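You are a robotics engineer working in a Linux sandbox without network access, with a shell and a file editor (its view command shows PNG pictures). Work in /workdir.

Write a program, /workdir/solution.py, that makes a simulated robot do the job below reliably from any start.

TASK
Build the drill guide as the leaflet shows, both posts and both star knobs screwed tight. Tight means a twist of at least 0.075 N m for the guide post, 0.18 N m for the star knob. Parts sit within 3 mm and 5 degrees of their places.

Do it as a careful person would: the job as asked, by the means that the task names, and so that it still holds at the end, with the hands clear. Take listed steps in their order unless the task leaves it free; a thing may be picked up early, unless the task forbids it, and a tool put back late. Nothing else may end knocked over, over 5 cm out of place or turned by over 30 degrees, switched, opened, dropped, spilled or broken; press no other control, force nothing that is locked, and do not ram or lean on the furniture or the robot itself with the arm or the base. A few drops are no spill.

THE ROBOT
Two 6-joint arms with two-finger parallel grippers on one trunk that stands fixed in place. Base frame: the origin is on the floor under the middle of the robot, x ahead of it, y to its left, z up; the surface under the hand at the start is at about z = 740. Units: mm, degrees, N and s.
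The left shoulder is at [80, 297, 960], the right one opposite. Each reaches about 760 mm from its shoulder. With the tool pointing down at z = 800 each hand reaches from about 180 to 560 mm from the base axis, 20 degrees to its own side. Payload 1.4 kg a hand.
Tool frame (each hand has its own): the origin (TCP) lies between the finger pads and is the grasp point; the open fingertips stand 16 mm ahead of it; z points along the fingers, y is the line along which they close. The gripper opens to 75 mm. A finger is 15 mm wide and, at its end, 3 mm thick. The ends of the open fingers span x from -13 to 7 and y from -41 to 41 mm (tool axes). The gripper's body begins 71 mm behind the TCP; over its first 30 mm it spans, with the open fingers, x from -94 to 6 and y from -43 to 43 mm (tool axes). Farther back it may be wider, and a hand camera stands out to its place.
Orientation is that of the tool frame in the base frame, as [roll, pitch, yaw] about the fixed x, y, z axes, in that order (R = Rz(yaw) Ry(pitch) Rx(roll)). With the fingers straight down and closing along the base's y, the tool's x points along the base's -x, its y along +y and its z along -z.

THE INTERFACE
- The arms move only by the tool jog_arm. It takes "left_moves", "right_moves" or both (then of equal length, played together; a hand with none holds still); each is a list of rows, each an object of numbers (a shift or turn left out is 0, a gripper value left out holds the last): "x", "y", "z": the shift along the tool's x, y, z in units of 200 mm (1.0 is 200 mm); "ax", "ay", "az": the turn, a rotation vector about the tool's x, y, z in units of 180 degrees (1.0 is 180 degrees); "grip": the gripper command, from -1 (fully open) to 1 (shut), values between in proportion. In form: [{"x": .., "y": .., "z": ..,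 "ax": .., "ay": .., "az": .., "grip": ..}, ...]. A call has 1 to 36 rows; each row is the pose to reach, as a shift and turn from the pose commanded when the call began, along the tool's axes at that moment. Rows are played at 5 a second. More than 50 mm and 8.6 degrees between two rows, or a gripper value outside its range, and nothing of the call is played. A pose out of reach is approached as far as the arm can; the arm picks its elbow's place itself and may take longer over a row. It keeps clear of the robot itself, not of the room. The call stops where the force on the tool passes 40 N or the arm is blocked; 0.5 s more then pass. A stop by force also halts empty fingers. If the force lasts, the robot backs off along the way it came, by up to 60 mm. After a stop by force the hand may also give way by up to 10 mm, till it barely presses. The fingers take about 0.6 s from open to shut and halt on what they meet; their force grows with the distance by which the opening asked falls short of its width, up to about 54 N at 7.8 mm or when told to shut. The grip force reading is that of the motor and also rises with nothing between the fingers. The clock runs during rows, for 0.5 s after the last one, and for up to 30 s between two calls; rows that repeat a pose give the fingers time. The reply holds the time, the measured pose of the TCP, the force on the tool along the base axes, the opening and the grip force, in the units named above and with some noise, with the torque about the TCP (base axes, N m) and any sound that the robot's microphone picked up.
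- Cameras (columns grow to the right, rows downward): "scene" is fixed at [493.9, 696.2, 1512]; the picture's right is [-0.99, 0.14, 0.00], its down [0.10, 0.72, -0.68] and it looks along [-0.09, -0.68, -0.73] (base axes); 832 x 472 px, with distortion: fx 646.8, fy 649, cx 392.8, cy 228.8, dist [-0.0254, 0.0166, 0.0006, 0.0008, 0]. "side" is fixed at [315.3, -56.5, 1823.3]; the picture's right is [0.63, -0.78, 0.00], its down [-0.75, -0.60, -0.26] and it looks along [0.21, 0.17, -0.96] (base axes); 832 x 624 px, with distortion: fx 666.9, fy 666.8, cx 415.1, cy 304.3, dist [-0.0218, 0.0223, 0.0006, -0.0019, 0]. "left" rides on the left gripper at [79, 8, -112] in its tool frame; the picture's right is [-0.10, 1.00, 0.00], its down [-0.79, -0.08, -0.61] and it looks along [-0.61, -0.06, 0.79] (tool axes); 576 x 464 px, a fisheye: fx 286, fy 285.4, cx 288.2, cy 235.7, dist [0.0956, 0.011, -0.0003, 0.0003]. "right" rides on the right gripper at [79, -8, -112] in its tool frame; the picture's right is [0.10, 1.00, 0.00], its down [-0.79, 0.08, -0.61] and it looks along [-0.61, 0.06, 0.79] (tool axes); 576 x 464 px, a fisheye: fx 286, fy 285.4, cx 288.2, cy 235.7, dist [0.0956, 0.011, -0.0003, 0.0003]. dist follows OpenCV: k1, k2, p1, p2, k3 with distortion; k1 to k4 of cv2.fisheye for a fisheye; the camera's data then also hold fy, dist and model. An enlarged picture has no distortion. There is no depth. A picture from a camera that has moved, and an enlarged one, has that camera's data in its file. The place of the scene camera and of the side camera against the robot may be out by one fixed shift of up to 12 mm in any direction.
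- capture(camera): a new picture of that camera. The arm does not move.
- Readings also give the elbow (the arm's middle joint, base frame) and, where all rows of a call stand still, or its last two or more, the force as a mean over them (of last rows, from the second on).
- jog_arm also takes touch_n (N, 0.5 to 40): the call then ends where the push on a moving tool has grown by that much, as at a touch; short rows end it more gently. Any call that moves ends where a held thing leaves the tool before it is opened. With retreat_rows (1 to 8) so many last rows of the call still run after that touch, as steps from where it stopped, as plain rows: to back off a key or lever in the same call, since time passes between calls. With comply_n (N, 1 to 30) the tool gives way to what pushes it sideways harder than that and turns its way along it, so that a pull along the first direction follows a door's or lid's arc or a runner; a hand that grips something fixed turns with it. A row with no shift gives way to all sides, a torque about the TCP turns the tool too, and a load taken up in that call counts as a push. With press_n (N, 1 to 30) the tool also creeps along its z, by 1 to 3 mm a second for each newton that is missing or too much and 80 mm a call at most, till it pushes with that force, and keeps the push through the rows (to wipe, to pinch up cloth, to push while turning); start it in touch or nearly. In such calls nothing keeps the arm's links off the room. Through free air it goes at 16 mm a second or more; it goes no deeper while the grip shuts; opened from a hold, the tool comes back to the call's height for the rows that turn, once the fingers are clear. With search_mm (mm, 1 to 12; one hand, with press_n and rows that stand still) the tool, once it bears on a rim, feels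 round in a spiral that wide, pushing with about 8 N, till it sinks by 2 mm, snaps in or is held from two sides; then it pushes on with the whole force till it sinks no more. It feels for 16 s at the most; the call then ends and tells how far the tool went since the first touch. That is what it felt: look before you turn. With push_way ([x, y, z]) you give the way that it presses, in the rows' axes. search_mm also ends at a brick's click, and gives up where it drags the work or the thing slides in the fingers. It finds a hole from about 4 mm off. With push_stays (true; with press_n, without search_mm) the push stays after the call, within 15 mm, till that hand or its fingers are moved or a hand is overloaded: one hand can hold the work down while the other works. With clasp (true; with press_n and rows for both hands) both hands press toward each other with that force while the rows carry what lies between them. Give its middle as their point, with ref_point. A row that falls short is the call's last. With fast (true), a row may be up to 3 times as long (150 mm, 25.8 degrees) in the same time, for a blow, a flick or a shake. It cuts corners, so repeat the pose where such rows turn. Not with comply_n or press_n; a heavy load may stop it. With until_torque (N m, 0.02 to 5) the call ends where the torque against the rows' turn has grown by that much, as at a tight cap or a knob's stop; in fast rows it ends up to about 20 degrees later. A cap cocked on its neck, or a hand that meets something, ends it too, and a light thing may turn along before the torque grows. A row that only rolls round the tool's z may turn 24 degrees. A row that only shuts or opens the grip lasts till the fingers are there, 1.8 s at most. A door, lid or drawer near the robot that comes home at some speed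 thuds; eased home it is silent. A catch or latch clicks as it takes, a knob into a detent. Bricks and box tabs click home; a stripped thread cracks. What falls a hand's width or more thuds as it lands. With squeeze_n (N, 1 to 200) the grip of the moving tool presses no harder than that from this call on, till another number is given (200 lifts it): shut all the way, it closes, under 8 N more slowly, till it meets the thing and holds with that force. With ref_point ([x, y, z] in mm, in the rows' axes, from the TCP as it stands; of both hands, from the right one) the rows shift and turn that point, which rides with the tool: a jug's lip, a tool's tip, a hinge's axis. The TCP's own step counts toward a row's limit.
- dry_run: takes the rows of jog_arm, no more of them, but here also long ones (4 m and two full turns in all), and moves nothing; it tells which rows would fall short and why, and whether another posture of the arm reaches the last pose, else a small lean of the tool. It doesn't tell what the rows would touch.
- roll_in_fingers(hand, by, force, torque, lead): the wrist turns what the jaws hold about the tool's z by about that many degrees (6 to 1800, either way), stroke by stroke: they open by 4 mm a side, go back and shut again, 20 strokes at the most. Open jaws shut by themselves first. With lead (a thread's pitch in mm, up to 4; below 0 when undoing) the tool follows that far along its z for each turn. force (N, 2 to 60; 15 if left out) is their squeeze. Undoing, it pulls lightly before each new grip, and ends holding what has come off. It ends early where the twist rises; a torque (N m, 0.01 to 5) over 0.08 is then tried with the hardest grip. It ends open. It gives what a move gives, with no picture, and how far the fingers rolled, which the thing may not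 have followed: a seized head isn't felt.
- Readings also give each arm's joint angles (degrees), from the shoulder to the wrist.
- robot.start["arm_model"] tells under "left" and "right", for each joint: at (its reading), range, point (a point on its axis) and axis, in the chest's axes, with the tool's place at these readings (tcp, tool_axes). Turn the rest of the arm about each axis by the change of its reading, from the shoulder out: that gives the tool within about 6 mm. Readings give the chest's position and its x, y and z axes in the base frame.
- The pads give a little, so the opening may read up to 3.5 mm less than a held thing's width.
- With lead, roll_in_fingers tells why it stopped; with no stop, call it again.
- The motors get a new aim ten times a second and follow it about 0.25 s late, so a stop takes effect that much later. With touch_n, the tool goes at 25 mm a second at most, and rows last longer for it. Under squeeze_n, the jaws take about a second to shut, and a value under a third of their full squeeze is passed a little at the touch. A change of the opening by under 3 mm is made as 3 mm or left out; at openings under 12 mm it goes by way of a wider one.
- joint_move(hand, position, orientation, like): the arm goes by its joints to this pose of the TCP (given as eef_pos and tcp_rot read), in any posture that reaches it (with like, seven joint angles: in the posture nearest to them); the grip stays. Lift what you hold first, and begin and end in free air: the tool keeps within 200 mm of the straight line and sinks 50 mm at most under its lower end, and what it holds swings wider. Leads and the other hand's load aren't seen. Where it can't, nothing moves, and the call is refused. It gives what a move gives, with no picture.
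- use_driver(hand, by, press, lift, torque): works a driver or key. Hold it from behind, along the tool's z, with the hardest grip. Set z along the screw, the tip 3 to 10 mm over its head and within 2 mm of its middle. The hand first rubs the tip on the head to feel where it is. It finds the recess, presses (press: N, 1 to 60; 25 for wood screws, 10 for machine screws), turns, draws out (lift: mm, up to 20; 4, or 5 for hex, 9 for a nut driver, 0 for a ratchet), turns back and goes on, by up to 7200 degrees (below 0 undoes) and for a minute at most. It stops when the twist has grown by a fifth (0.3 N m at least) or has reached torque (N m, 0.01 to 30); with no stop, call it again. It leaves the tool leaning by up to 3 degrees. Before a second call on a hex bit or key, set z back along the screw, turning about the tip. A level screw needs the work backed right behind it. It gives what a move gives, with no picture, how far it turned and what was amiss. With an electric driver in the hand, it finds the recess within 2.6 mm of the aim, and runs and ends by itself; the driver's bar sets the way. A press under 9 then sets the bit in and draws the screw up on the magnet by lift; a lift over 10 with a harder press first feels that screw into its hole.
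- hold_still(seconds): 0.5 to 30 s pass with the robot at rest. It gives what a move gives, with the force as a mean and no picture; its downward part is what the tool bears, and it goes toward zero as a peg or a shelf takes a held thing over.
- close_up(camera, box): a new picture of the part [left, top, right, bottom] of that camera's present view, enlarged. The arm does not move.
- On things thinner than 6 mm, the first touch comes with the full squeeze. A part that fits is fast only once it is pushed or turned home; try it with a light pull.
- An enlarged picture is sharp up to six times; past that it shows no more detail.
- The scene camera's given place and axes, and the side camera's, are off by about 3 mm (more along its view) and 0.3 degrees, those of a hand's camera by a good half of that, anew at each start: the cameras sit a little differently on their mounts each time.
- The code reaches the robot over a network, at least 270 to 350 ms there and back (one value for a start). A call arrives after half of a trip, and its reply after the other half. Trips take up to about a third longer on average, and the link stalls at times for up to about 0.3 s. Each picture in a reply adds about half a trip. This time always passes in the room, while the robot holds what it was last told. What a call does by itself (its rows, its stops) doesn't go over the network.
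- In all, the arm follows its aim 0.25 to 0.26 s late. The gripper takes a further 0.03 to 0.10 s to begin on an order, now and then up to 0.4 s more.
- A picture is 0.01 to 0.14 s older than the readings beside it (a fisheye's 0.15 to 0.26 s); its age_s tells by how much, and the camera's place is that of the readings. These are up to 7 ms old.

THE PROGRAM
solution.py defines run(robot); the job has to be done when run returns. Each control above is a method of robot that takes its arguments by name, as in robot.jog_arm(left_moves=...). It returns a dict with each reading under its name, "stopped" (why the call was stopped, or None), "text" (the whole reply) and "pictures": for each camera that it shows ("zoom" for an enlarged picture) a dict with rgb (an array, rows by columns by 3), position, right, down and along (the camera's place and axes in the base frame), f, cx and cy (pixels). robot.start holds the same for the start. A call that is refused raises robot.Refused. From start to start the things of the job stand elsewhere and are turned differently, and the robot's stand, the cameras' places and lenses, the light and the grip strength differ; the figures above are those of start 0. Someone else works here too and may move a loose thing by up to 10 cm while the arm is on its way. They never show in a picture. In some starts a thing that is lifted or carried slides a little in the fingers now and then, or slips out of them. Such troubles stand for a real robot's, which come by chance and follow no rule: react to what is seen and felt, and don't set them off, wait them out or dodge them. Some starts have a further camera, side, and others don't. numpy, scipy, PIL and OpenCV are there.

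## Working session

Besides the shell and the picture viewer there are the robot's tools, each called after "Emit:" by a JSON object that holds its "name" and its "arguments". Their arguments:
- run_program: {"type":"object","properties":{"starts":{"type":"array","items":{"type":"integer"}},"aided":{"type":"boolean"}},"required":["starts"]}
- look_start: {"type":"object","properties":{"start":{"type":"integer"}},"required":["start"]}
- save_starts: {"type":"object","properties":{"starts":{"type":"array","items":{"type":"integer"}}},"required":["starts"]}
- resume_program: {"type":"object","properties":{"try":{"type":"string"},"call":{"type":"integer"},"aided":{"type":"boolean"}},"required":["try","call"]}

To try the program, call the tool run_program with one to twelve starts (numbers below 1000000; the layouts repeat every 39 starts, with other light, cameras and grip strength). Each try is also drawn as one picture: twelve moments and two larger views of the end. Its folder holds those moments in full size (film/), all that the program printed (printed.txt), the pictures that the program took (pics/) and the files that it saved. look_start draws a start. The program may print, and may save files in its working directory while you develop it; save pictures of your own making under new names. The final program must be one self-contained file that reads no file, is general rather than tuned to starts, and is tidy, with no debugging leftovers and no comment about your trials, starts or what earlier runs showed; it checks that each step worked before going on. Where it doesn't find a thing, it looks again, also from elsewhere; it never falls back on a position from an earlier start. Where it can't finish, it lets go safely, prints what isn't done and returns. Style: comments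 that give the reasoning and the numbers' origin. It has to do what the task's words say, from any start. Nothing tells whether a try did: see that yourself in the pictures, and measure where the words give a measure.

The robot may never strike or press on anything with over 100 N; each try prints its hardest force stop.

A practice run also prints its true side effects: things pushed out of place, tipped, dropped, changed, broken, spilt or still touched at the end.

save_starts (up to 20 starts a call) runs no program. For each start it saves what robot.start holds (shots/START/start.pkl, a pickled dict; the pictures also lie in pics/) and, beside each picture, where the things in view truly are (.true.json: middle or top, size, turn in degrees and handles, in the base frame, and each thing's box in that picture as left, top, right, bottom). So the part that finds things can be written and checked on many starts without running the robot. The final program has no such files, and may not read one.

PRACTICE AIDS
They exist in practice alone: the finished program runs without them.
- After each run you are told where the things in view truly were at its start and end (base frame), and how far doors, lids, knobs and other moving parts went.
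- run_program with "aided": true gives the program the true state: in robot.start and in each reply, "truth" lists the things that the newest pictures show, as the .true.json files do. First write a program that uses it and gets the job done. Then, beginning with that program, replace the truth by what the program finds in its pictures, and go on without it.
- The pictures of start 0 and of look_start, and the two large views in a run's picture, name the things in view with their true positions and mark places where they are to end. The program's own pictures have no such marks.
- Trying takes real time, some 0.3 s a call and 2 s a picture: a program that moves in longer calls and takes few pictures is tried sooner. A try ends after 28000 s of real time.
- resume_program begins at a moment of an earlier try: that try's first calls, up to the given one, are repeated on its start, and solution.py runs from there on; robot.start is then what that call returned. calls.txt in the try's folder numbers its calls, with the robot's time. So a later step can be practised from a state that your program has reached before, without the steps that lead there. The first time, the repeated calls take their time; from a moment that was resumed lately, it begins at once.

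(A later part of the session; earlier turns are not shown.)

```bash
cd /workdir; ls; wc -l src/*.py dev/*.py; cat build.sh lg.sh; cat src/a_geometry.py
```

```text
build.sh
dev
lay.py
lg.sh
mont.py
pics
runs
shots
solution.py
src
start0
   394 src/a_geometry.py
   452 src/b_vision.py
   246 src/c_motion.py
   275 src/e_hands.py
  1367 dev/core.py
    60 dev/dbg.py
    17 dev/err1.py
    37 dev/err2.py
    28 dev/exp_base.py
     4 dev/fr1.py
     9 dev/fr2.py
    96 dev/geo.py
    19 dev/grip1.py
    14 dev/grip2.py
    43 dev/grip3.py
    14 dev/meas1.py
    28 dev/off1.py
    18 dev/off2.py
    10 dev/t1.py
   152 dev/vis0.py
    23 dev/x1.py
    41 dev/x2.py
    18 dev/x3.py
    22 dev/x4.py
  3387 total
#!/bin/bash
cd /workdir; cat src/*.py > dev/core.py; python3 -c "import sys; sys.path.insert(0,'dev'); import core"
#!/bin/bash
grep -v -E "fit.*True|travel|finger" /workdir/runs/$1*/log.txt | sed -E 's/np.float64//g; s/ +/ /g; s/\[ /[/g; s/ \]/]/g' | cut -c1-${2:-150}
import functools
import itertools

import cv2
import numpy as np
from scipy.sparse.csgraph import dijkstra
from scipy.spatial import ConvexHull
from scipy.spatial.transform import Rotation

cv2.setNumThreads(1)

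TABLE = 740.0       # height of the table top, from the task
UP = np.array([0.0, 0.0, 1.0])
DEG = np.pi / 180


# ---------------------------------------------------------------------------------------------
# Rigid poses: 4 x 4 matrices, in mm
# ---------------------------------------------------------------------------------------------

def pose(R=None, p=(0, 0, 0)):
    T = np.eye(4)
    if R is not None:
        T[:3, :3] = R
    T[:3, 3] = p
    return T


def shift(x=0.0, y=0.0, z=0.0):
    return pose(None, (x, y, z))


def inv(T):
    return pose(T[:3, :3].T, -T[:3, :3].T @ T[:3, 3])


def apply(T, points):
    return np.asarray(points, float) @ T[:3, :3].T + T[:3, 3]


def rot(vector):
    return cv2.Rodrigues(np.array(vector, float))[0]


def rotvec(R):
    return Rotation.from_matrix(R[:3, :3]).as_rotvec()


def spun(degrees):
    return pose(rot(UP * degrees * DEG))


def step(six):
    """The pose made of a shift and a rotation vector."""
    return pose(rot(six[3:]), six[:3])


def difference(A, B):
    """Shift and rotation vector, in world axes, that take pose A to pose B."""
    return np.r_[B[:3, 3] - A[:3, 3], rotvec(B[:3, :3] @ A[:3, :3].T)]


def moved(T, six):
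    """The inverse of difference()."""
    return pose(rot(six[3:]) @ T[:3, :3], T[:3, 3] + six[:3])


def adjoint(T):
    """Carries a small motion (shift, turn) from the frame T to the frame that T is given in."""
    A = np.zeros((6, 6))
    A[:3, :3] = A[3:, 3:] = T[:3, :3]
    A[:3, 3:] = np.cross(T[:3, 3], T[:3, :3].T).T
    return A


def norm(v):
    return np.linalg.norm(v, axis=-1)


def unit(v):
    return v / (norm(v)[..., None] + 1e-12)


def cross(a, b):
    return np.array([a[1] * b[2] - a[2] * b[1], a[2] * b[0] - a[0] * b[2], a[0] * b[1] - a[1] * b[0]])


def angle_about(axis, a, b):
    """The turn about the axis, in radians, from direction a to direction b."""
    return np.arctan2(axis @ cross(a, b), a @ b - (a @ axis) * (b @ axis))


def heading(v):
    return np.arctan2(v[1], v[0]) / DEG


def lean(T):
    """Degrees between the frame's z and the vertical."""
    return np.arccos(np.clip(T[2, 2], -1, 1)) / DEG


def upright(T):
    """The same frame, stood straight about its origin."""
    axis = cross(T[:3, 2], UP)
    return pose(rot(unit(axis) * lean(T) * DEG) @ T[:3, :3], T[:3, 3])


def tool_pose(point, azimuth, tilt):
    """Fingers closing level, tilted from straight down towards the azimuth (degrees)."""
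    return shift(*point) @ spun(azimuth) @ pose(rot([0, (180 - tilt) * DEG, 0]))


# ---------------------------------------------------------------------------------------------
# Shapes: edges to match in pictures, and solids that hide things or stand in the way
# ---------------------------------------------------------------------------------------------

class Shape:
    """Made of upright tubes and convex hulls. Each edge has a trust: the rims that touch the
    table merge with their own shadow and show 1 to 2 mm too wide, so they count little."""

    def __init__(self, colour=None, period=0):
        self.colour = colour
        self.period = period    # degrees after which it looks the same again; 0 for round things
        self.curves, self.walls, self.tubes, self.hulls = [], [], [], []
        self.skin = np.zeros((0, 3))

    def curve(self, points, trust=1.0):
        points = np.array(points, float)
        run = np.r_[0, np.cumsum(norm(np.diff(points, axis=0)))]
        self.curves.append((points, run, trust))
        return self

    def circle(self, r, z, x=0.0, trust=1.0):
        a = np.linspace(0, 2 * np.pi, 73)
        return self.curve(np.c_[x + r * np.cos(a), r * np.sin(a), z + 0 * a], trust)

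    def tube(self, r, z0, z1, x=0.0, bore=0.0, outline=True):
        self.tubes.append((x, r, bore, z0, z1))
        if outline:
            self.walls.append((x, r, z0, z1))
        a = np.linspace(0, 2 * np.pi, max(8, int(r)), endpoint=False)
        for z in np.linspace(z0, z1, 2 + int((z1 - z0) / 7)):
            self.skin = np.r_[self.skin, np.c_[x + r * np.cos(a), r * np.sin(a), z + 0 * a]]
        return self

    def hull(self, corners, spacing=7.0):
        corners = np.array(corners, float)
        hull = ConvexHull(corners)
        self.hulls.append(np.unique(hull.equations.round(6), axis=0))
        points = [corners]
        for a, b, c in corners[hull.simplices]:
            n = 1 + int(max(norm(b - a), norm(c - a), norm(c - b)) / spacing)
            points.append([a + (b - a) * i / n + (c - a) * j / n
                           for i in range(n + 1) for j in range(n + 1 - i)])
        points = np.vstack(points)
        first = np.unique(np.round(points / spacing), axis=0, return_index=True)[1]
        self.skin = np.r_[self.skin, corners, points[first]]
        return self

    def box(self, xs, ys, zs, spacing=7.0):
        return self.hull([(x, y, z) for x in xs for y in ys for z in zs], spacing)

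    def bounds(self):
        """The middle of the box round the shape, its half sizes, and half its diagonal."""
        low, high = self.skin.min(0), self.skin.max(0)
        return (low + high) / 2, (high - low) / 2, norm(high - low) / 2

    def edges(self, eye, spacing):
        """Points on the edges that an eye sees, with the edge's direction and trust at each."""
        curves = list(self.curves)
        for x, r, z0, z1 in self.walls:
            far = np.hypot(eye[0] - x, eye[1])
            if far > 1.05 * r:
                for a in np.arctan2(eye[1], eye[0] - x) + np.array([-1, 1]) * np.arccos(r / far):
                    ends = np.array([(x + r * np.cos(a), r * np.sin(a), z) for z in (z0, z1)])
                    curves.append((ends, np.array([0, z1 - z0]), 1.0))
        found = []
        for points, run, trust in curves:
            n = max(2, int(run[-1] / spacing))
            at = (np.arange(n) + 0.5) * run[-1] / n
            i = np.searchsorted(run, at) - 1
            way = unit(points[i + 1] - points[i])
            found.append(np.c_[points[i] + way * (at - run[i])[:, None], way, np.full(n, trust)])
        found = np.vstack(found)
        found = found[~self.hides(found[:, :3], eye, -0.15)]
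        return found[:, :3], found[:, 3:6], found[:, 6]

    def hides(self, points, eye, grow):
        """Which points the solids, grown by that much, hide from the eye."""
        far = norm(eye - points)
        way = unit(eye - points) + 1e-9
        flat = way[:, 0] ** 2 + way[:, 1] ** 2
        hidden = np.zeros(len(points), bool)

        def through_disc(x, r):
            mid = ((x - points[:, 0]) * way[:, 0] - points[:, 1] * way[:, 1]) / flat
            outside = ((points[:, 0] - x) ** 2 + points[:, 1] ** 2 - r * r) / flat
            half = np.sqrt(np.maximum(mid * mid - outside, 0))
            return mid - half, mid + half

        for x, r, bore, z0, z1 in self.tubes:
            low, high = ((z - points[:, 2]) / way[:, 2] for z in (z0 - grow, z1 + grow))
            a, b = through_disc(x, r + grow)
            a = np.maximum(np.maximum(np.minimum(low, high), a), 0)
            b = np.minimum(np.minimum(np.maximum(low, high), b), far)
            length = b - a
            if bore > max(grow, 0):
                c, d = through_disc(x, bore - grow)
                length -= np.maximum(np.minimum(b, d) - np.maximum(a, c), 0)
            hidden |= length > 0.05
        for planes in self.hulls:
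            rate = way @ planes[:, :3].T + 1e-12
            at = (grow - points @ planes[:, :3].T - planes[:, 3]) / rate
            enter = np.where(rate < 0, at, 0).max(1).clip(0)
            hidden |= np.minimum(np.where(rate > 0, at, np.inf).min(1), far) - enter > 0.05
        return hidden

    def distance(self, points):
        """The least distance of the points from the solids; below zero inside."""
        least = np.inf
        for x, r, bore, z0, z1 in self.tubes:
            out = np.hypot(points[:, 0] - x, points[:, 1])
            out = np.maximum(out - r, bore - out if bore else -r)
            up = np.maximum(points[:, 2] - z1, z0 - points[:, 2])
            both = np.where((out > 0) & (up > 0), np.hypot(out, up), np.maximum(out, up))
            least = min(least, both.min())
        for planes in self.hulls:
            least = min(least, (points @ planes[:, :3].T + planes[:, 3]).max(1).min())
        return least


def clearance(solids, others, enough):
    """The least distance between two lists of (shape, pose), up to enough."""
    least = enough
    for b, B in others:
        middle, half, radius = b.bounds
        back = inv(B)
        for a, A in solids:
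            T = back @ A
            if norm(apply(T, a.bounds[0]) - middle) < a.bounds[2] + radius + least:
                points = apply(T, a.skin)
                points = points[(np.abs(points - middle) < half + max(least, 1)).all(1)]
                if len(points):
                    least = min(least, b.distance(points))
    return least


# The parts' measures below were taken from enlarged pictures. Each origin is the middle of the
# part's underside, and x runs along the line of the two posts.
POST_X = 60.0       # from the middle of the base to each post
BOSS_TOP = 26.0
POCKET_FLOOR = 5.0
POST_LENGTH = 181.0
POST_FOOT = 14.0    # the threaded end that goes into the boss
POST_SHOULDER = 153.2


def base_shape():
    s = Shape("teal", 180)
    for z, trust in ((9.6, 1.0), (0.0, 0.05)):
        for k in (-1, 1):
            s.curve([(85 * k, -37, z), (85 * k, 37, z)], trust)
            s.curve([(-67, 54.9 * k, z), (67, 54.9 * k, z)], trust)
    s.hull([(x * i, y * j, z) for x, y in ((84.8, 38), (79, 49), (68, 54.7))
            for i in (-1, 1) for j in (-1, 1) for z in (0, 9.5)], 12)
    for x in (-POST_X, POST_X):
        s.tube(12.95, 10, BOSS_TOP, x, bore=6.5).circle(12.95, BOSS_TOP - 0.2, x)
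        s.circle(12.95, 10, x, 0.2).circle(6.5, BOSS_TOP, x).circle(5.3, BOSS_TOP - 1.2, x)
    s.tube(28.85, 10, 16, bore=23.9).circle(28.85, 15.8).circle(28.85, 10, 0, 0.2)
    return s.circle(23.9, 16).circle(22.45, 14.6)


def ring_shape(colour, r, height, mouth, bore):
    s = Shape(colour).tube(r, 0, height, bore=mouth)
    s.circle(r - 0.15, height - 0.15).circle(r - 0.15, 0.15, trust=0.05)
    return s.circle(mouth, height).circle(bore, height - mouth + bore)


def bush_shape():
    s = Shape("steel").tube(9.4, 20, 32).tube(6, 0, 20)
    return s.circle(9.2, 31.8).circle(9.4, 20, trust=0.3).circle(3.4, 32).circle(5.7, 0.3)


def post_shape():
    s = Shape("steel").tube(6, POST_FOOT, POST_SHOULDER - 1).tube(4.9, 0.5, POST_FOOT)
    s.tube(2.95, POST_SHOULDER, POST_LENGTH - 0.5).circle(2.7, POST_LENGTH - 0.3)
    s.circle(6, POST_SHOULDER - 1).circle(5, POST_SHOULDER)
    return s.circle(6, POST_FOOT).circle(4.6, 0.3)


def spring_shape():
    s = Shape("steel").tube(9.7, 0, 55, bore=7.5)
    return s.circle(9.7, 54.5).circle(7.5, 54.5).circle(9.7, 0.5, trust=0.05)


def carriage_shape():
    s = Shape("teal", 180).box((-50, 50), (-8.7, 8.7), (56.8, 80.7))
    s.tube(17.85, 52.5, 84.7).circle(17.85, 84.7).circle(17.85, 52.5)
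    for k in (-1, 1):
        x = k * POST_X
        s.tube(13.35, 49, 85.2, x, bore=6.45)
        s.circle(13.35, 85.2, x).circle(6.45, 85.2, x).circle(13.35, 49, x, 0.05)
        for y in (-8.7, 8.7):
            for z in (56.8, 80.7):
                s.curve([(19 * k, y, z), (46 * k, y, z)])
    s.coloured = s.skin
    s.tube(14.6, 16, 52.5).tube(6, 0, 16, outline=False)
    s.tube(11, 84.7, 87, outline=False).circle(11, 87)
    # The hexagonal drive shank: 10 mm across its flats, with two corners on the x axis.
    a = np.arange(7) * 60 * DEG
    top = np.c_[5.75 * np.cos(a), 5.75 * np.sin(a), 104 + 0 * a]
    for corner in top[:6]:
        s.curve([corner, corner - 17 * UP], 0.3)
    return s.curve(top, 0.3).hull(np.r_[top[:6], top[:6] - 17 * UP])


def yoke_shape():
    s = Shape("red", 180).tube(35.85, 0, 16, bore=25.9)
    s.circle(35.85, 15.8).circle(25.9, 15.8)
    s.circle(35.85, 0.2, trust=0.05).circle(25.9, 0.2, trust=0.05)
    for k in (-1, 1):
        x = k * POST_X
        s.tube(12.45, 0, 16, x, bore=3.45).box((32 * k, 52 * k), (-9.3, 9.3), (0, 15.4))
        s.circle(12.45, 15.8, x).circle(3.45, 15.8, x).circle(12.45, 0.2, x, 0.05)
        for y in (-9.3, 9.3):
            s.curve([(36 * k, y, 15.4), (50 * k, y, 15.4)])
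            s.curve([(36 * k, y, 0.2), (50 * k, y, 0.2)], 0.05)
    return s


def knob_shape():
    s = Shape("black", 60).tube(8.5, 0, 9).circle(8.5, 0.2, trust=0.05).circle(3.2, 20)
    a = np.arange(0, 361, 5) * DEG
    r = 13.4 + 1.33 * np.cos(6 * a)
    for z, scale in ((9.0, 1.0), (18.5, 1.0), (20.0, 0.89)):
        s.curve(np.c_[scale * r * np.cos(a), scale * r * np.sin(a), z + 0 * a])
    s.tube(11.9, 9, 19.8, outline=False)
    return s.hull([(13.4 * np.cos(b), 13.4 * np.sin(b), z) for b in a[:-1:12] for z in (9, 18.5)])


def rack_shape():
    """The wooden block with the posts and the bush in it."""
    s = Shape("wood", 360).box((-95, 95), (-40, 40), (0, 34), 12)
    for z, trust in ((34, 1.0), (0, 0.05)):
        s.curve([(-95, -40, z), (95, -40, z), (95, 40, z), (-95, 40, z), (-95, -40, z)], trust)
    return s


def rest_shape():
    """The wooden stand under the carriage; only in the way, never looked for."""
    s = Shape().box((-80, 80), (-32, 32), (0, 8), 12)
    return s.box((-76, -44), (-21, 21), (8, 62), 12).box((44, 76), (-21, 21), (8, 62), 12)


def finger_shape(side):
    """One finger, in the tool frame, with its pad at y = 0."""
    def mirrored(points):
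        return np.array(points, float) * [1, side, 1]

    s = Shape()
    s.hull(mirrored([(6, 0, 16), (6, 2.6, 16), (-6.6, 0, 15), (-6.6, 2.6, 15),
                     (6, 1, -11.5), (6, 7.7, -11.5), (-29, 0.6, -11.5), (-29, 7.7, -11.5)]), 3.5)
    s.hull(mirrored([(6, 1, -11.5), (6, 7.7, -11.5), (-29, 0.6, -11.5), (-29, 7.7, -11.5),
                     (-62, 2, -47), (-62, 22, -47), (6, 2, -47), (6, 22, -47)]))
    s.hull(mirrored([(-62, 2, -47), (-62, 22, -47), (6, 2, -47), (6, 22, -47)]
                    + [(x, y, z) for x in (6, -102) for y in (3, 28) for z in (-60, -76)]))
    # Its outline against the table, as the hand's own camera sees it.
    for ends in ([(3.2, 0, 15.6), (-5.5, -0.1, 14.7)], [(-9.4, 0, 11.4), (-29.3, 0.6, -12.1)],
                 [(6, 3, 14.1), (5.9, 7.15, -8.8)], [(5.9, 8.65, -14), (6.1, 17.55, -35.8)],
                 [(5.3, 0.95, 16), (5.7, 1.7, 16.1)]):
        s.curve(mirrored(ends))
    return s


def gripper_shape():
    """The gripper's body and motor."""
    s = Shape().box((-100, 9), (-46, 46), (-100, -71)).tube(30, -200, -100, -44)
    s.box((-100, 6), (-30, 30), (-71, -59))     # the fingers' racks
    return s.box((-98, -70), (-20, 20), (-122, -100))


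SHAPES = {
    "base": base_shape(), "insert": ring_shape("orange", 22, 24, 7.8, 6.4), "bush": bush_shape(),
    "post": post_shape(), "seat": ring_shape("yellow", 13, 14, 7.7, 6.7), "spring": spring_shape(),
    "carriage": carriage_shape(), "yoke": yoke_shape(), "knob": knob_shape(),
    "rack": rack_shape(), "rest": rest_shape(), "gripper": gripper_shape(),
    "finger+": finger_shape(1), "finger-": finger_shape(-1),
    "camera": Shape().box((-14, 75), (-14, 14), (-138, -124)).box((72, 104), (-22, 22), (-148, -113)),
    # The wrist's two motors, in the frame of the last joint's housing.
    "wrist": Shape().box((-148, -70), (-32, 32), (-230, -148), 10)
                    .box((-110, -10), (-42, 42), (-285, -200), 10),
    "forearm": Shape().tube(45, -30, 270),
}
```

```bash
cd /workdir; cat src/b_vision.py
```

```text
# ---------------------------------------------------------------------------------------------
# Pictures
# ---------------------------------------------------------------------------------------------

class Lens:
    """Turns points in a camera's frame into pixels and back."""

    def __init__(self, picture):
        self.height, self.width = picture["rgb"].shape[:2]
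        self.f = np.array([picture["f"], picture.get("fy", picture["f"])])
        self.centre = np.array([picture["cx"], picture["cy"]])
        self.fisheye = picture.get("model") == "fisheye"
        self.k = picture.get("dist")

    def stretch(self, angle):
        return np.polyval(np.r_[self.k[::-1], 1], angle * angle)

    def project(self, points):
        if self.fisheye:
            out = np.hypot(points[:, 0], points[:, 1]) + 1e-9
            angle = np.arctan2(out, points[:, 2])
            flat = points[:, :2] * (angle * self.stretch(angle) / out)[:, None]
        else:
            flat = points[:, :2] / np.maximum(points[:, 2:], 1e-3)
        return flat * self.f + self.centre

    def rays(self, pixels):
        flat = (np.array(pixels, float) - self.centre) / self.f
        if not self.fisheye:
            return unit(np.c_[flat, np.ones(len(flat))])
        angle = out = norm(flat) + 1e-9
        for _ in range(12):
            angle = out / self.stretch(angle)
        return np.c_[flat * (np.sin(angle) / out)[:, None], np.cos(angle)]

    def within(self, pixels, border=4):
        return ((pixels > border) & (pixels < [self.width - border, self.height - border])).all(1)


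def camera_pose(picture):
    u, _, v = np.linalg.svd(np.array([picture["right"], picture["down"], picture["along"]]).T)
    return pose(u @ v, picture["position"])


class View(Lens):
    """A picture from a hand's camera, prepared for finding edges and colours in it."""

    WAYS = 12   # edge directions told apart

    def __init__(self, picture, arm):
        super().__init__(picture)
        self.arm = arm
        self.rgb = picture["rgb"]
        self.image = cv2.GaussianBlur(self.rgb.astype(np.float32), (0, 0), 0.7)
        # The logarithm gives an edge in the gripper's shadow the same strength as one in light.
        self.log = np.log(cv2.GaussianBlur(self.image, (0, 0), 1.0) + 12)
        self.slopes = [cv2.Sobel(self.log, -1, *order) / 8 for order in ((1, 0), (0, 1))]
        self.maps = {}

    def edge_map(self, way):
        """From 0 to 1: how clearly an edge with this normal passes each pixel."""
        if way not in self.maps:
            c, s = np.cos(way * np.pi / self.WAYS), np.sin(way * np.pi / self.WAYS)
            gx, gy = self.slopes
            across, along = gx * c + gy * s, gy * c - gx * s
            clear = (np.sqrt(np.einsum("ijk,ijk->ij", across, across))
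                     - np.sqrt(np.einsum("ijk,ijk->ij", along, along))).clip(0).astype(np.float32)
            self.maps[way] = cv2.GaussianBlur(clear / (clear + 0.04), (0, 0), 1.5)
        return self.maps[way]

    def match(self, pixels, normals, reach):
        """The mean edge strength under an outline, for every shift of it up to reach pixels."""
        total = np.zeros((2 * reach + 1, 2 * reach + 1), np.float32)
        ways = np.round(np.arctan2(normals[:, 1], normals[:, 0]) / np.pi * self.WAYS).astype(int)
        for (x, y), way in zip(np.round(pixels).astype(int) - reach, ways % self.WAYS):
            patch = self.edge_map(way)[max(y, 0):max(y + 2 * reach + 1, 0),
                                       max(x, 0):max(x + 2 * reach + 1, 0)]
            top, left = max(-y, 0), max(-x, 0)
            total[top:top + patch.shape[0], left:left + patch.shape[1]] += patch
        return total / len(pixels)

    def nearest_edges(self, pixels, normals, reach):
        """For each point, the offset along its normal to the likeliest edge, and its clarity."""
        steps = np.arange(-reach - 2, reach + 3)
        sideways = normals[:, ::-1] * [-1, 1]
        profiles = []
        for aside in (-1.5, 0, 1.5):
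            grid = (pixels + aside * sideways)[:, None] + steps[:, None] * normals[:, None]
            profiles.append(cv2.remap(self.image, grid.astype(np.float32), None, cv2.INTER_LINEAR,
                                      borderMode=cv2.BORDER_REPLICATE))
        mean = sum(profiles) / 3
        slope = norm(mean[:, 2:] - mean[:, :-2]) / 2
        before, here, after = slope[:, :-2], slope[:, 1:-1], slope[:, 2:]
        curve = np.minimum(before - 2 * here + after, -1e-6)
        offset = steps[2:-2] + np.clip(0.5 * (before - after) / curve, -0.5, 0.5)
        # An edge that crosses the profile at a slant belongs to something else.
        slant = norm(profiles[2] - profiles[0])[:, 2:-2] / 3
        strength = (here - slant).clip(0) * (here >= before) * (here > after)
        strength /= strength + 1.0 + 0.01 * norm(mean[:, 2:-2])
        best = (np.sqrt(here) * strength * np.exp(-0.5 * (offset / (0.6 * reach)) ** 2)).argmax(1)
        rows = np.arange(len(pixels))
        return offset[rows, best], strength[rows, best]


# ---------------------------------------------------------------------------------------------
# What the robot believes: one Kalman filter over the arms' errors and the places of all things
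# ---------------------------------------------------------------------------------------------

class Belief:
    """The covariance of all estimates. Each owner keeps its own mean and takes corrections."""

    def __init__(self):
        self.cov = np.zeros((0, 0))
        self.rows = {}

    def reset(self, owner, sigma):
        """Gives the owner's estimate these errors, unrelated to any other. Sigma is a vector, or
        a matrix with one independent error in each column."""
        if owner not in self.rows:
            self.rows[owner] = slice(len(self.cov), len(self.cov) + len(sigma))
            self.cov = np.pad(self.cov, (0, len(sigma)))
        rows = self.rows[owner]
        self.cov[rows] = self.cov[:, rows] = 0
        self.loosen(owner, sigma)

    def loosen(self, owner, sigma):
        rows = self.rows[owner]
        sigma = np.diag(sigma) if np.ndim(sigma) == 1 else sigma
        self.cov[rows, rows] += sigma @ sigma.T

    def correct(self, change):
        for owner, rows in self.rows.items():
            if change[rows].any():
                owner.correct(change[rows])


class Frame:
    """An uncertain pose that rides on a parent: an arm, another frame, or the room (None)."""

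    def __init__(self, belief, parent, local, sigma):
        self.belief = belief
        self.put(parent, local, sigma)

    def put(self, parent, local, sigma):
        self.parent, self.local = parent, local
        self.belief.reset(self, sigma)

    def correct(self, change):
        self.local = self.local @ step(change)

    @property
    def pose(self):
        return self.local if self.parent is None else self.parent.pose @ self.local

    def hand_over(self, parent):
        """From now on it rides on this parent; what is known of its place stays the same."""
        local = self.pose if parent is None else inv(parent.pose) @ self.pose
        change = np.eye(len(self.belief.cov))
        change[self.belief.rows[self]] = self.sway()
        if parent is not None:
            change[self.belief.rows[self]] -= adjoint(inv(local)) @ parent.sway()
        self.belief.cov = change @ self.belief.cov @ change.T
        self.parent, self.local = parent, local

    def sway(self):
        """How the frame moves, in its own axes, with each of the filter's unknowns."""
        if self.parent is None:
            J = np.zeros((6, len(self.belief.cov)))
        else:
            J = adjoint(inv(self.local)) @ self.parent.sway()
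        J[:, self.belief.rows[self]] += np.eye(6)
        return J


def spread(across, up, tilt, yaw):
    """The six errors of a frame, from mm and degrees."""
    return np.array([across, across, up, tilt * DEG, tilt * DEG, yaw * DEG])


class Thing(Frame):
    def __init__(self, belief, kind, parent, local, sigma):
        super().__init__(belief, parent, local, sigma)
        self.kind = kind

    @property
    def shape(self):
        return SHAPES[self.kind]


class Kinematics:
    """The arm's six joints, from the model that the robot gives."""

    JOINTS = [0, 1, 3, 4, 5, 6]     # the third of the seven readings belongs to no joint
    LEAST_BEND = 15 * DEG           # with a straighter elbow the arm can't be steered

    def __init__(self, model, chest):
        def column(name):
            return np.array(model[name], float)[self.JOINTS]

        self.axes = unit(column("axis")) @ chest[:3, :3].T
        self.points = apply(chest, column("point"))
        self.rest, self.limits = column("at") * DEG, column("range") * DEG
        u, _, v = np.linalg.svd(np.array(model["tool_axes"]).T)
        self.tool = chest @ pose(u @ v, model["tcp"])
        self.shoulder = self.points[0]

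    def forward(self, q):
        """The tool's pose, and each joint's axis and a point on it."""
        R, p = np.eye(3), np.zeros(3)
        axes, points = np.empty((6, 3)), np.empty((6, 3))
        for i in range(6):
            axes[i], points[i] = R @ self.axes[i], R @ self.points[i] + p
            R = R @ rot(self.axes[i] * (q[i] - self.rest[i]))
            p = points[i] - R @ self.points[i]
        return pose(R, p) @ self.tool, axes, points

    @staticmethod
    def jacobian(T, axes, points):
        return np.r_[np.cross(axes, T[:3, 3] - points).T, axes.T]

    def solve(self, goal):
        """The joint angles for a pose of the tool, elbow up; None if it is too far. The limits are
        not looked at. The last two axes meet in a point that lies in the plane of the arm."""
        def turned(axis, angle, point):
            return shift(*point) @ pose(rot(axis * angle)) @ shift(*-point)

        axes, points = self.axes, self.points
        wrist = points[5] + axes[5] * ((points[4] - points[5]) @ axes[5])
        motion = goal @ inv(self.tool)
        swing = angle_about(axes[0], wrist - points[0], apply(motion, wrist) - points[0])
        motion = turned(axes[0], -swing, points[0]) @ motion
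        last = motion[:3, :3] @ axes[5]
        pitch = angle_about(axes[1], axes[5], last)
        hand = rot(axes[1] * pitch)
        yaw = angle_about(hand @ axes[4], hand @ axes[5], last)
        roll = angle_about(last, rot(hand @ axes[4] * yaw) @ hand @ axes[1], motion[:3, :3] @ axes[1])
        upper, fore = points[2] - points[1], points[3] - points[2]
        span = apply(motion, wrist) + hand @ (points[3] - wrist) - points[1]
        bend = (span @ span - upper @ upper - fore @ fore) / (2 * norm(upper) * norm(fore))
        if abs(bend) > np.cos(self.LEAST_BEND):
            return None
        elbow = np.arccos(bend) - angle_about(axes[1], upper, fore)
        lift = angle_about(axes[1], upper + rot(axes[1] * elbow) @ fore, span)
        q = self.rest + [swing, lift, elbow, pitch - lift - elbow, yaw, roll]
        middle = self.limits.mean(1)
        return middle + (q - middle + np.pi) % (2 * np.pi) - np.pi


class Limb(Kinematics):
    """Where an arm's tool truly is. The readings come from the motors, and the tool lies some
    degrees from them. The difference is made up of these errors, which the filter learns."""

    ERRORS = np.r_[
        np.array([1.0, 1.5, 1.5, 2.5, 2.5, 2.5]) * DEG,     # the joints' zeros
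        np.full(6, 0.25) * DEG,                             # what changes from posture to posture
        np.full(6, 0.6) * DEG,                              # per radian of each joint
        np.full(4, 0.3) * DEG,                              # sag per 100 mm of the load's lever
        5, 5, 5, 0.3 * DEG, 0.3 * DEG, 0.3 * DEG,           # the arm's foot
        2, 2, 4, 0.3 * DEG, 0.3 * DEG, 0.3 * DEG]           # the tool on its flange
    LOCAL = slice(6, 12)

    def __init__(self, belief, side, start):
        chest = pose(np.array(start["chest axes"]).T, start["chest position"])
        super().__init__(start["arm_model"][side], chest)
        self.belief, self.side = belief, side
        self.errors = np.zeros(len(self.ERRORS))
        belief.reset(self, self.ERRORS)
        self.q = None
        self.take(start)
        self.lens = Lens(start["pictures"][side])
        self.mount = inv(self.read) @ camera_pose(start["pictures"][side])
        # The given place of the camera is off by about 1.5 mm, more along its view, and 0.2 degrees.
        self.camera = Frame(belief, self, self.mount, spread(1.2, 2.8, 0.2, 0.2))

    def take(self, reply):
        """Takes in the readings of a reply."""
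        turn = Rotation.from_euler("xyz", reply[self.side + "_tcp_rot"], degrees=True)
        self.read = pose(turn.as_matrix(), reply[self.side + "_eef_pos"])
        self.gap = reply[self.side + "_finger_gap"]
        self.force = np.array(reply.get(self.side + "_mean force", reply[self.side + "_wrist_force"]))
        q = np.array(reply[self.side + "_joint angles"])[self.JOINTS] * DEG
        if self.q is not None:
            # What was learnt about this posture alone fades over some 60 degrees of a joint.
            keep = np.ones(len(self.errors))
            keep[self.LOCAL] = np.exp(-np.abs(q - self.q) / (60 * DEG))
            rows = self.belief.rows[self]
            self.errors *= keep
            self.belief.cov[rows] *= keep[:, None]
            self.belief.cov[:, rows] *= keep
            self.belief.loosen(self, self.ERRORS * np.sqrt(1 - keep ** 2))
        self.q = q
        self.effect = self.effects(q)

    def effects(self, q):
        """How each error moves the tool in this posture, in the tool's axes."""
        T, axes, points = self.forward(q)
        back = np.kron(np.eye(2), T[:3, :3].T)
        joints = back @ self.jacobian(T, axes, points)
        masses = np.array([points[2], points[3], (points[3] + T[:3, 3]) / 2])
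        beyond = np.array([masses.mean(0), masses[1:].mean(0), masses[2], masses[2]])
        levers = -np.cross(axes[1:5], UP) * (beyond - points[1:5]) / 100
        usual = np.array([30, 30, 85, 50, 90, 0]) * DEG
        return np.c_[joints, joints, joints * (q - usual), joints[:, 1:5] * levers.sum(1),
                     adjoint(inv(T) @ shift(*self.shoulder)), np.eye(6)]

    def correct(self, change):
        self.errors = self.errors + change

    @property
    def pose(self):
        return self.read @ step(self.effect @ self.errors)

    def sway(self):
        J = np.zeros((6, len(self.belief.cov)))
        J[:, self.belief.rows[self]] = self.effect
        return J


def hidden(points, eye, solids):
    """Which of the points the solids, a list of (shape, pose), hide from the eye."""
    result = np.zeros(len(points), bool)
    if len(points):
        middle = points.mean(0)
        size, way = norm(points - middle).max(), unit(eye - middle)
        for shape, where in solids:
            off = apply(where, shape.bounds[0]) - middle
            if norm(off - way * np.clip(off @ way, 0, norm(eye - middle))) < size + shape.bounds[2]:
                back = inv(where)
                result |= shape.hides(apply(back, points), apply(back, eye), 0.6)
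    return result


class Fit:
    """Matches one thing's edges in one view, and corrects the filter by what it finds."""

    def __init__(self, view, thing, blockers):
        self.view, self.thing = view, thing
        self.belief, self.camera = thing.belief, view.arm.camera
        self.blockers = blockers    # gives the shapes, with their poses, that may hide the thing

    def outline(self, shape=None, offset=np.eye(4), spacing=3.0):
        """The pixels, normals and trust of the visible edges, and how each pixel moves with the thing."""
        world = self.thing.pose
        T = inv(self.camera.pose) @ world
        self.scale = self.view.f[0] / norm(apply(T, self.thing.shape.bounds[0]))
        eye = self.camera.pose[:3, 3]
        points, ways, trust = (shape or self.thing.shape).edges(
            apply(inv(world @ offset), eye), max(spacing / self.scale, 0.7))
        points, ways = apply(offset, points), ways @ offset[:3, :3].T
        seen = apply(T, points)[:, 2] > 20
        seen &= ~hidden(apply(world, points), eye, self.blockers())
        points, ways, trust = points[seen], ways[seen], trust[seen]
        pixels = self.view.project(apply(T, points))
        slopes = np.stack([(self.view.project(apply(T, points + 0.01 * axis)) - pixels) / 0.01
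                           for axis in np.eye(3)], 2)
        along = unit(np.einsum("nij,nj->ni", slopes, ways))
        motion = np.concatenate([slopes, np.cross(points[:, None], slopes)], 2)
        if isinstance(self.thing.parent, Limb):
            trust = np.maximum(trust, (trust < 0.1) * 0.7)      # in the air it has no shadow
        return pixels, along[:, ::-1] * [1, -1], trust, motion

    def sway(self):
        """How the thing moves against the camera with each of the filter's unknowns."""
        return self.thing.sway() - adjoint(inv(self.thing.pose) @ self.camera.pose) @ self.camera.sway()

    def solve(self, J, offsets, weights, robust):
        """One step of the iterated filter, from offsets that the pixels show along the rows of J."""
        H = self.sway()
        cross = self.belief.cov @ H.T
        prior = H @ cross
        offsets = offsets + J @ H @ self.change
        fitted = H @ self.change
        for _ in range(4):
            misses = offsets - J @ fitted
            w = weights / (1 + (misses / robust) ** 2) ** 2
            A = J.T @ (J * w[:, None])
            gain = np.linalg.inv(np.eye(6) + A @ prior)
            pull = gain @ J.T @ (w * offsets)
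            fitted = prior @ pull
        self.belief.correct(cross @ pull - self.change)
        self.change, self.surprise = cross @ pull, np.sqrt(max(pull @ prior @ pull, 0))
        self.gained = cross @ gain @ A @ cross.T
        return offsets - J @ fitted

    def place(self, limit):
        """Slides the outline over the picture as far as the filter is unsure; False if out of sight."""
        pixels, normals, trust, motion = self.outline(spacing=5)
        if self.view.within(pixels).sum() < 10:
            return False
        H = self.sway()
        G = motion.mean(0) @ H
        unsure = G @ self.belief.cov @ G.T + 4 * np.eye(2)
        reach = int(min(3.5 * np.sqrt(np.linalg.eigvalsh(unsure)[1]), limit))
        grid = np.stack(np.meshgrid(*[np.arange(-reach, reach + 1)] * 2), 2) + G @ self.change
        likely = np.exp(-0.012 * np.einsum("ijk,kl,ijl->ij", grid, np.linalg.inv(unsure), grid))
        best = None
        yaw_error = np.sqrt(H[5] @ self.belief.cov @ H[5]) / DEG
        period = self.thing.shape.period
        turns = [0]
        if period and yaw_error > 4 and not self.change.any():
            most = min(2 * yaw_error, period / 2)
            turns = np.arange(-most, most, 10 if period == 60 else 5)
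        for turn in turns:
            if turn:
                pixels, normals, _, _ = self.outline(offset=spun(turn), spacing=5)
            elif len(turns) > 1:
                pixels, normals, _, _ = self.outline(spacing=5)
            if len(pixels):
                score = self.view.match(pixels, normals, reach) * likely
                if best is None or score.max() > best[0]:
                    row, column = np.unravel_index(score.argmax(), score.shape)
                    best = score.max(), turn, np.array([column, row]) - reach
        _, turn, slide = best
        if turn:
            self.thing.local = self.thing.local @ spun(turn)
            self.turned += turn
        motion = self.outline(spacing=5)[3]
        self.solve(motion.mean(0), slide, np.full(2, 1.0), np.inf)
        return True

    def run(self, limit=110):
        """Finds the thing near its believed pose and sets support: the share of its edges seen."""
        self.change = np.zeros(len(self.belief.cov))
        self.turned, self.support, self.count, self.surprise = 0, 0.0, 0, 0.0
        if not self.place(limit) or not self.place(12):
            return self
        for reach in (7, 5, 4, 3, 3, 2, 2):
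            pixels, normals, trust, motion = self.outline()
            inside = self.view.within(pixels)
            if inside.sum() < 12:
                self.support = 0.0
                return self
            normals, trust = normals[inside], trust[inside]
            offsets, clarity = self.view.nearest_edges(pixels[inside], normals, reach)
            # Neighbouring points err alike, so all of them count as 30 at the most.
            error = np.hypot(0.3, 0.12 * self.scale) * max(1, reach / 4)
            weights = trust * clarity * min(0.4, 30 / trust.sum()) / error ** 2
            near = max(0.35 * reach, 0.3 * self.scale)
            misses = self.solve(np.einsum("ni,nij->nj", normals, motion[inside]), offsets, weights, near)
            self.support = (trust * clarity / (1 + (misses / (1.5 * near)) ** 4)).sum() / trust.sum()
            self.count = trust.sum()
        return self

    def keep(self):
        cov = self.belief.cov - self.gained
        self.belief.cov = (cov + cov.T) / 2

    def undo(self):
        self.belief.correct(-self.change)
        self.thing.local = self.thing.local @ spun(-self.turned)
```

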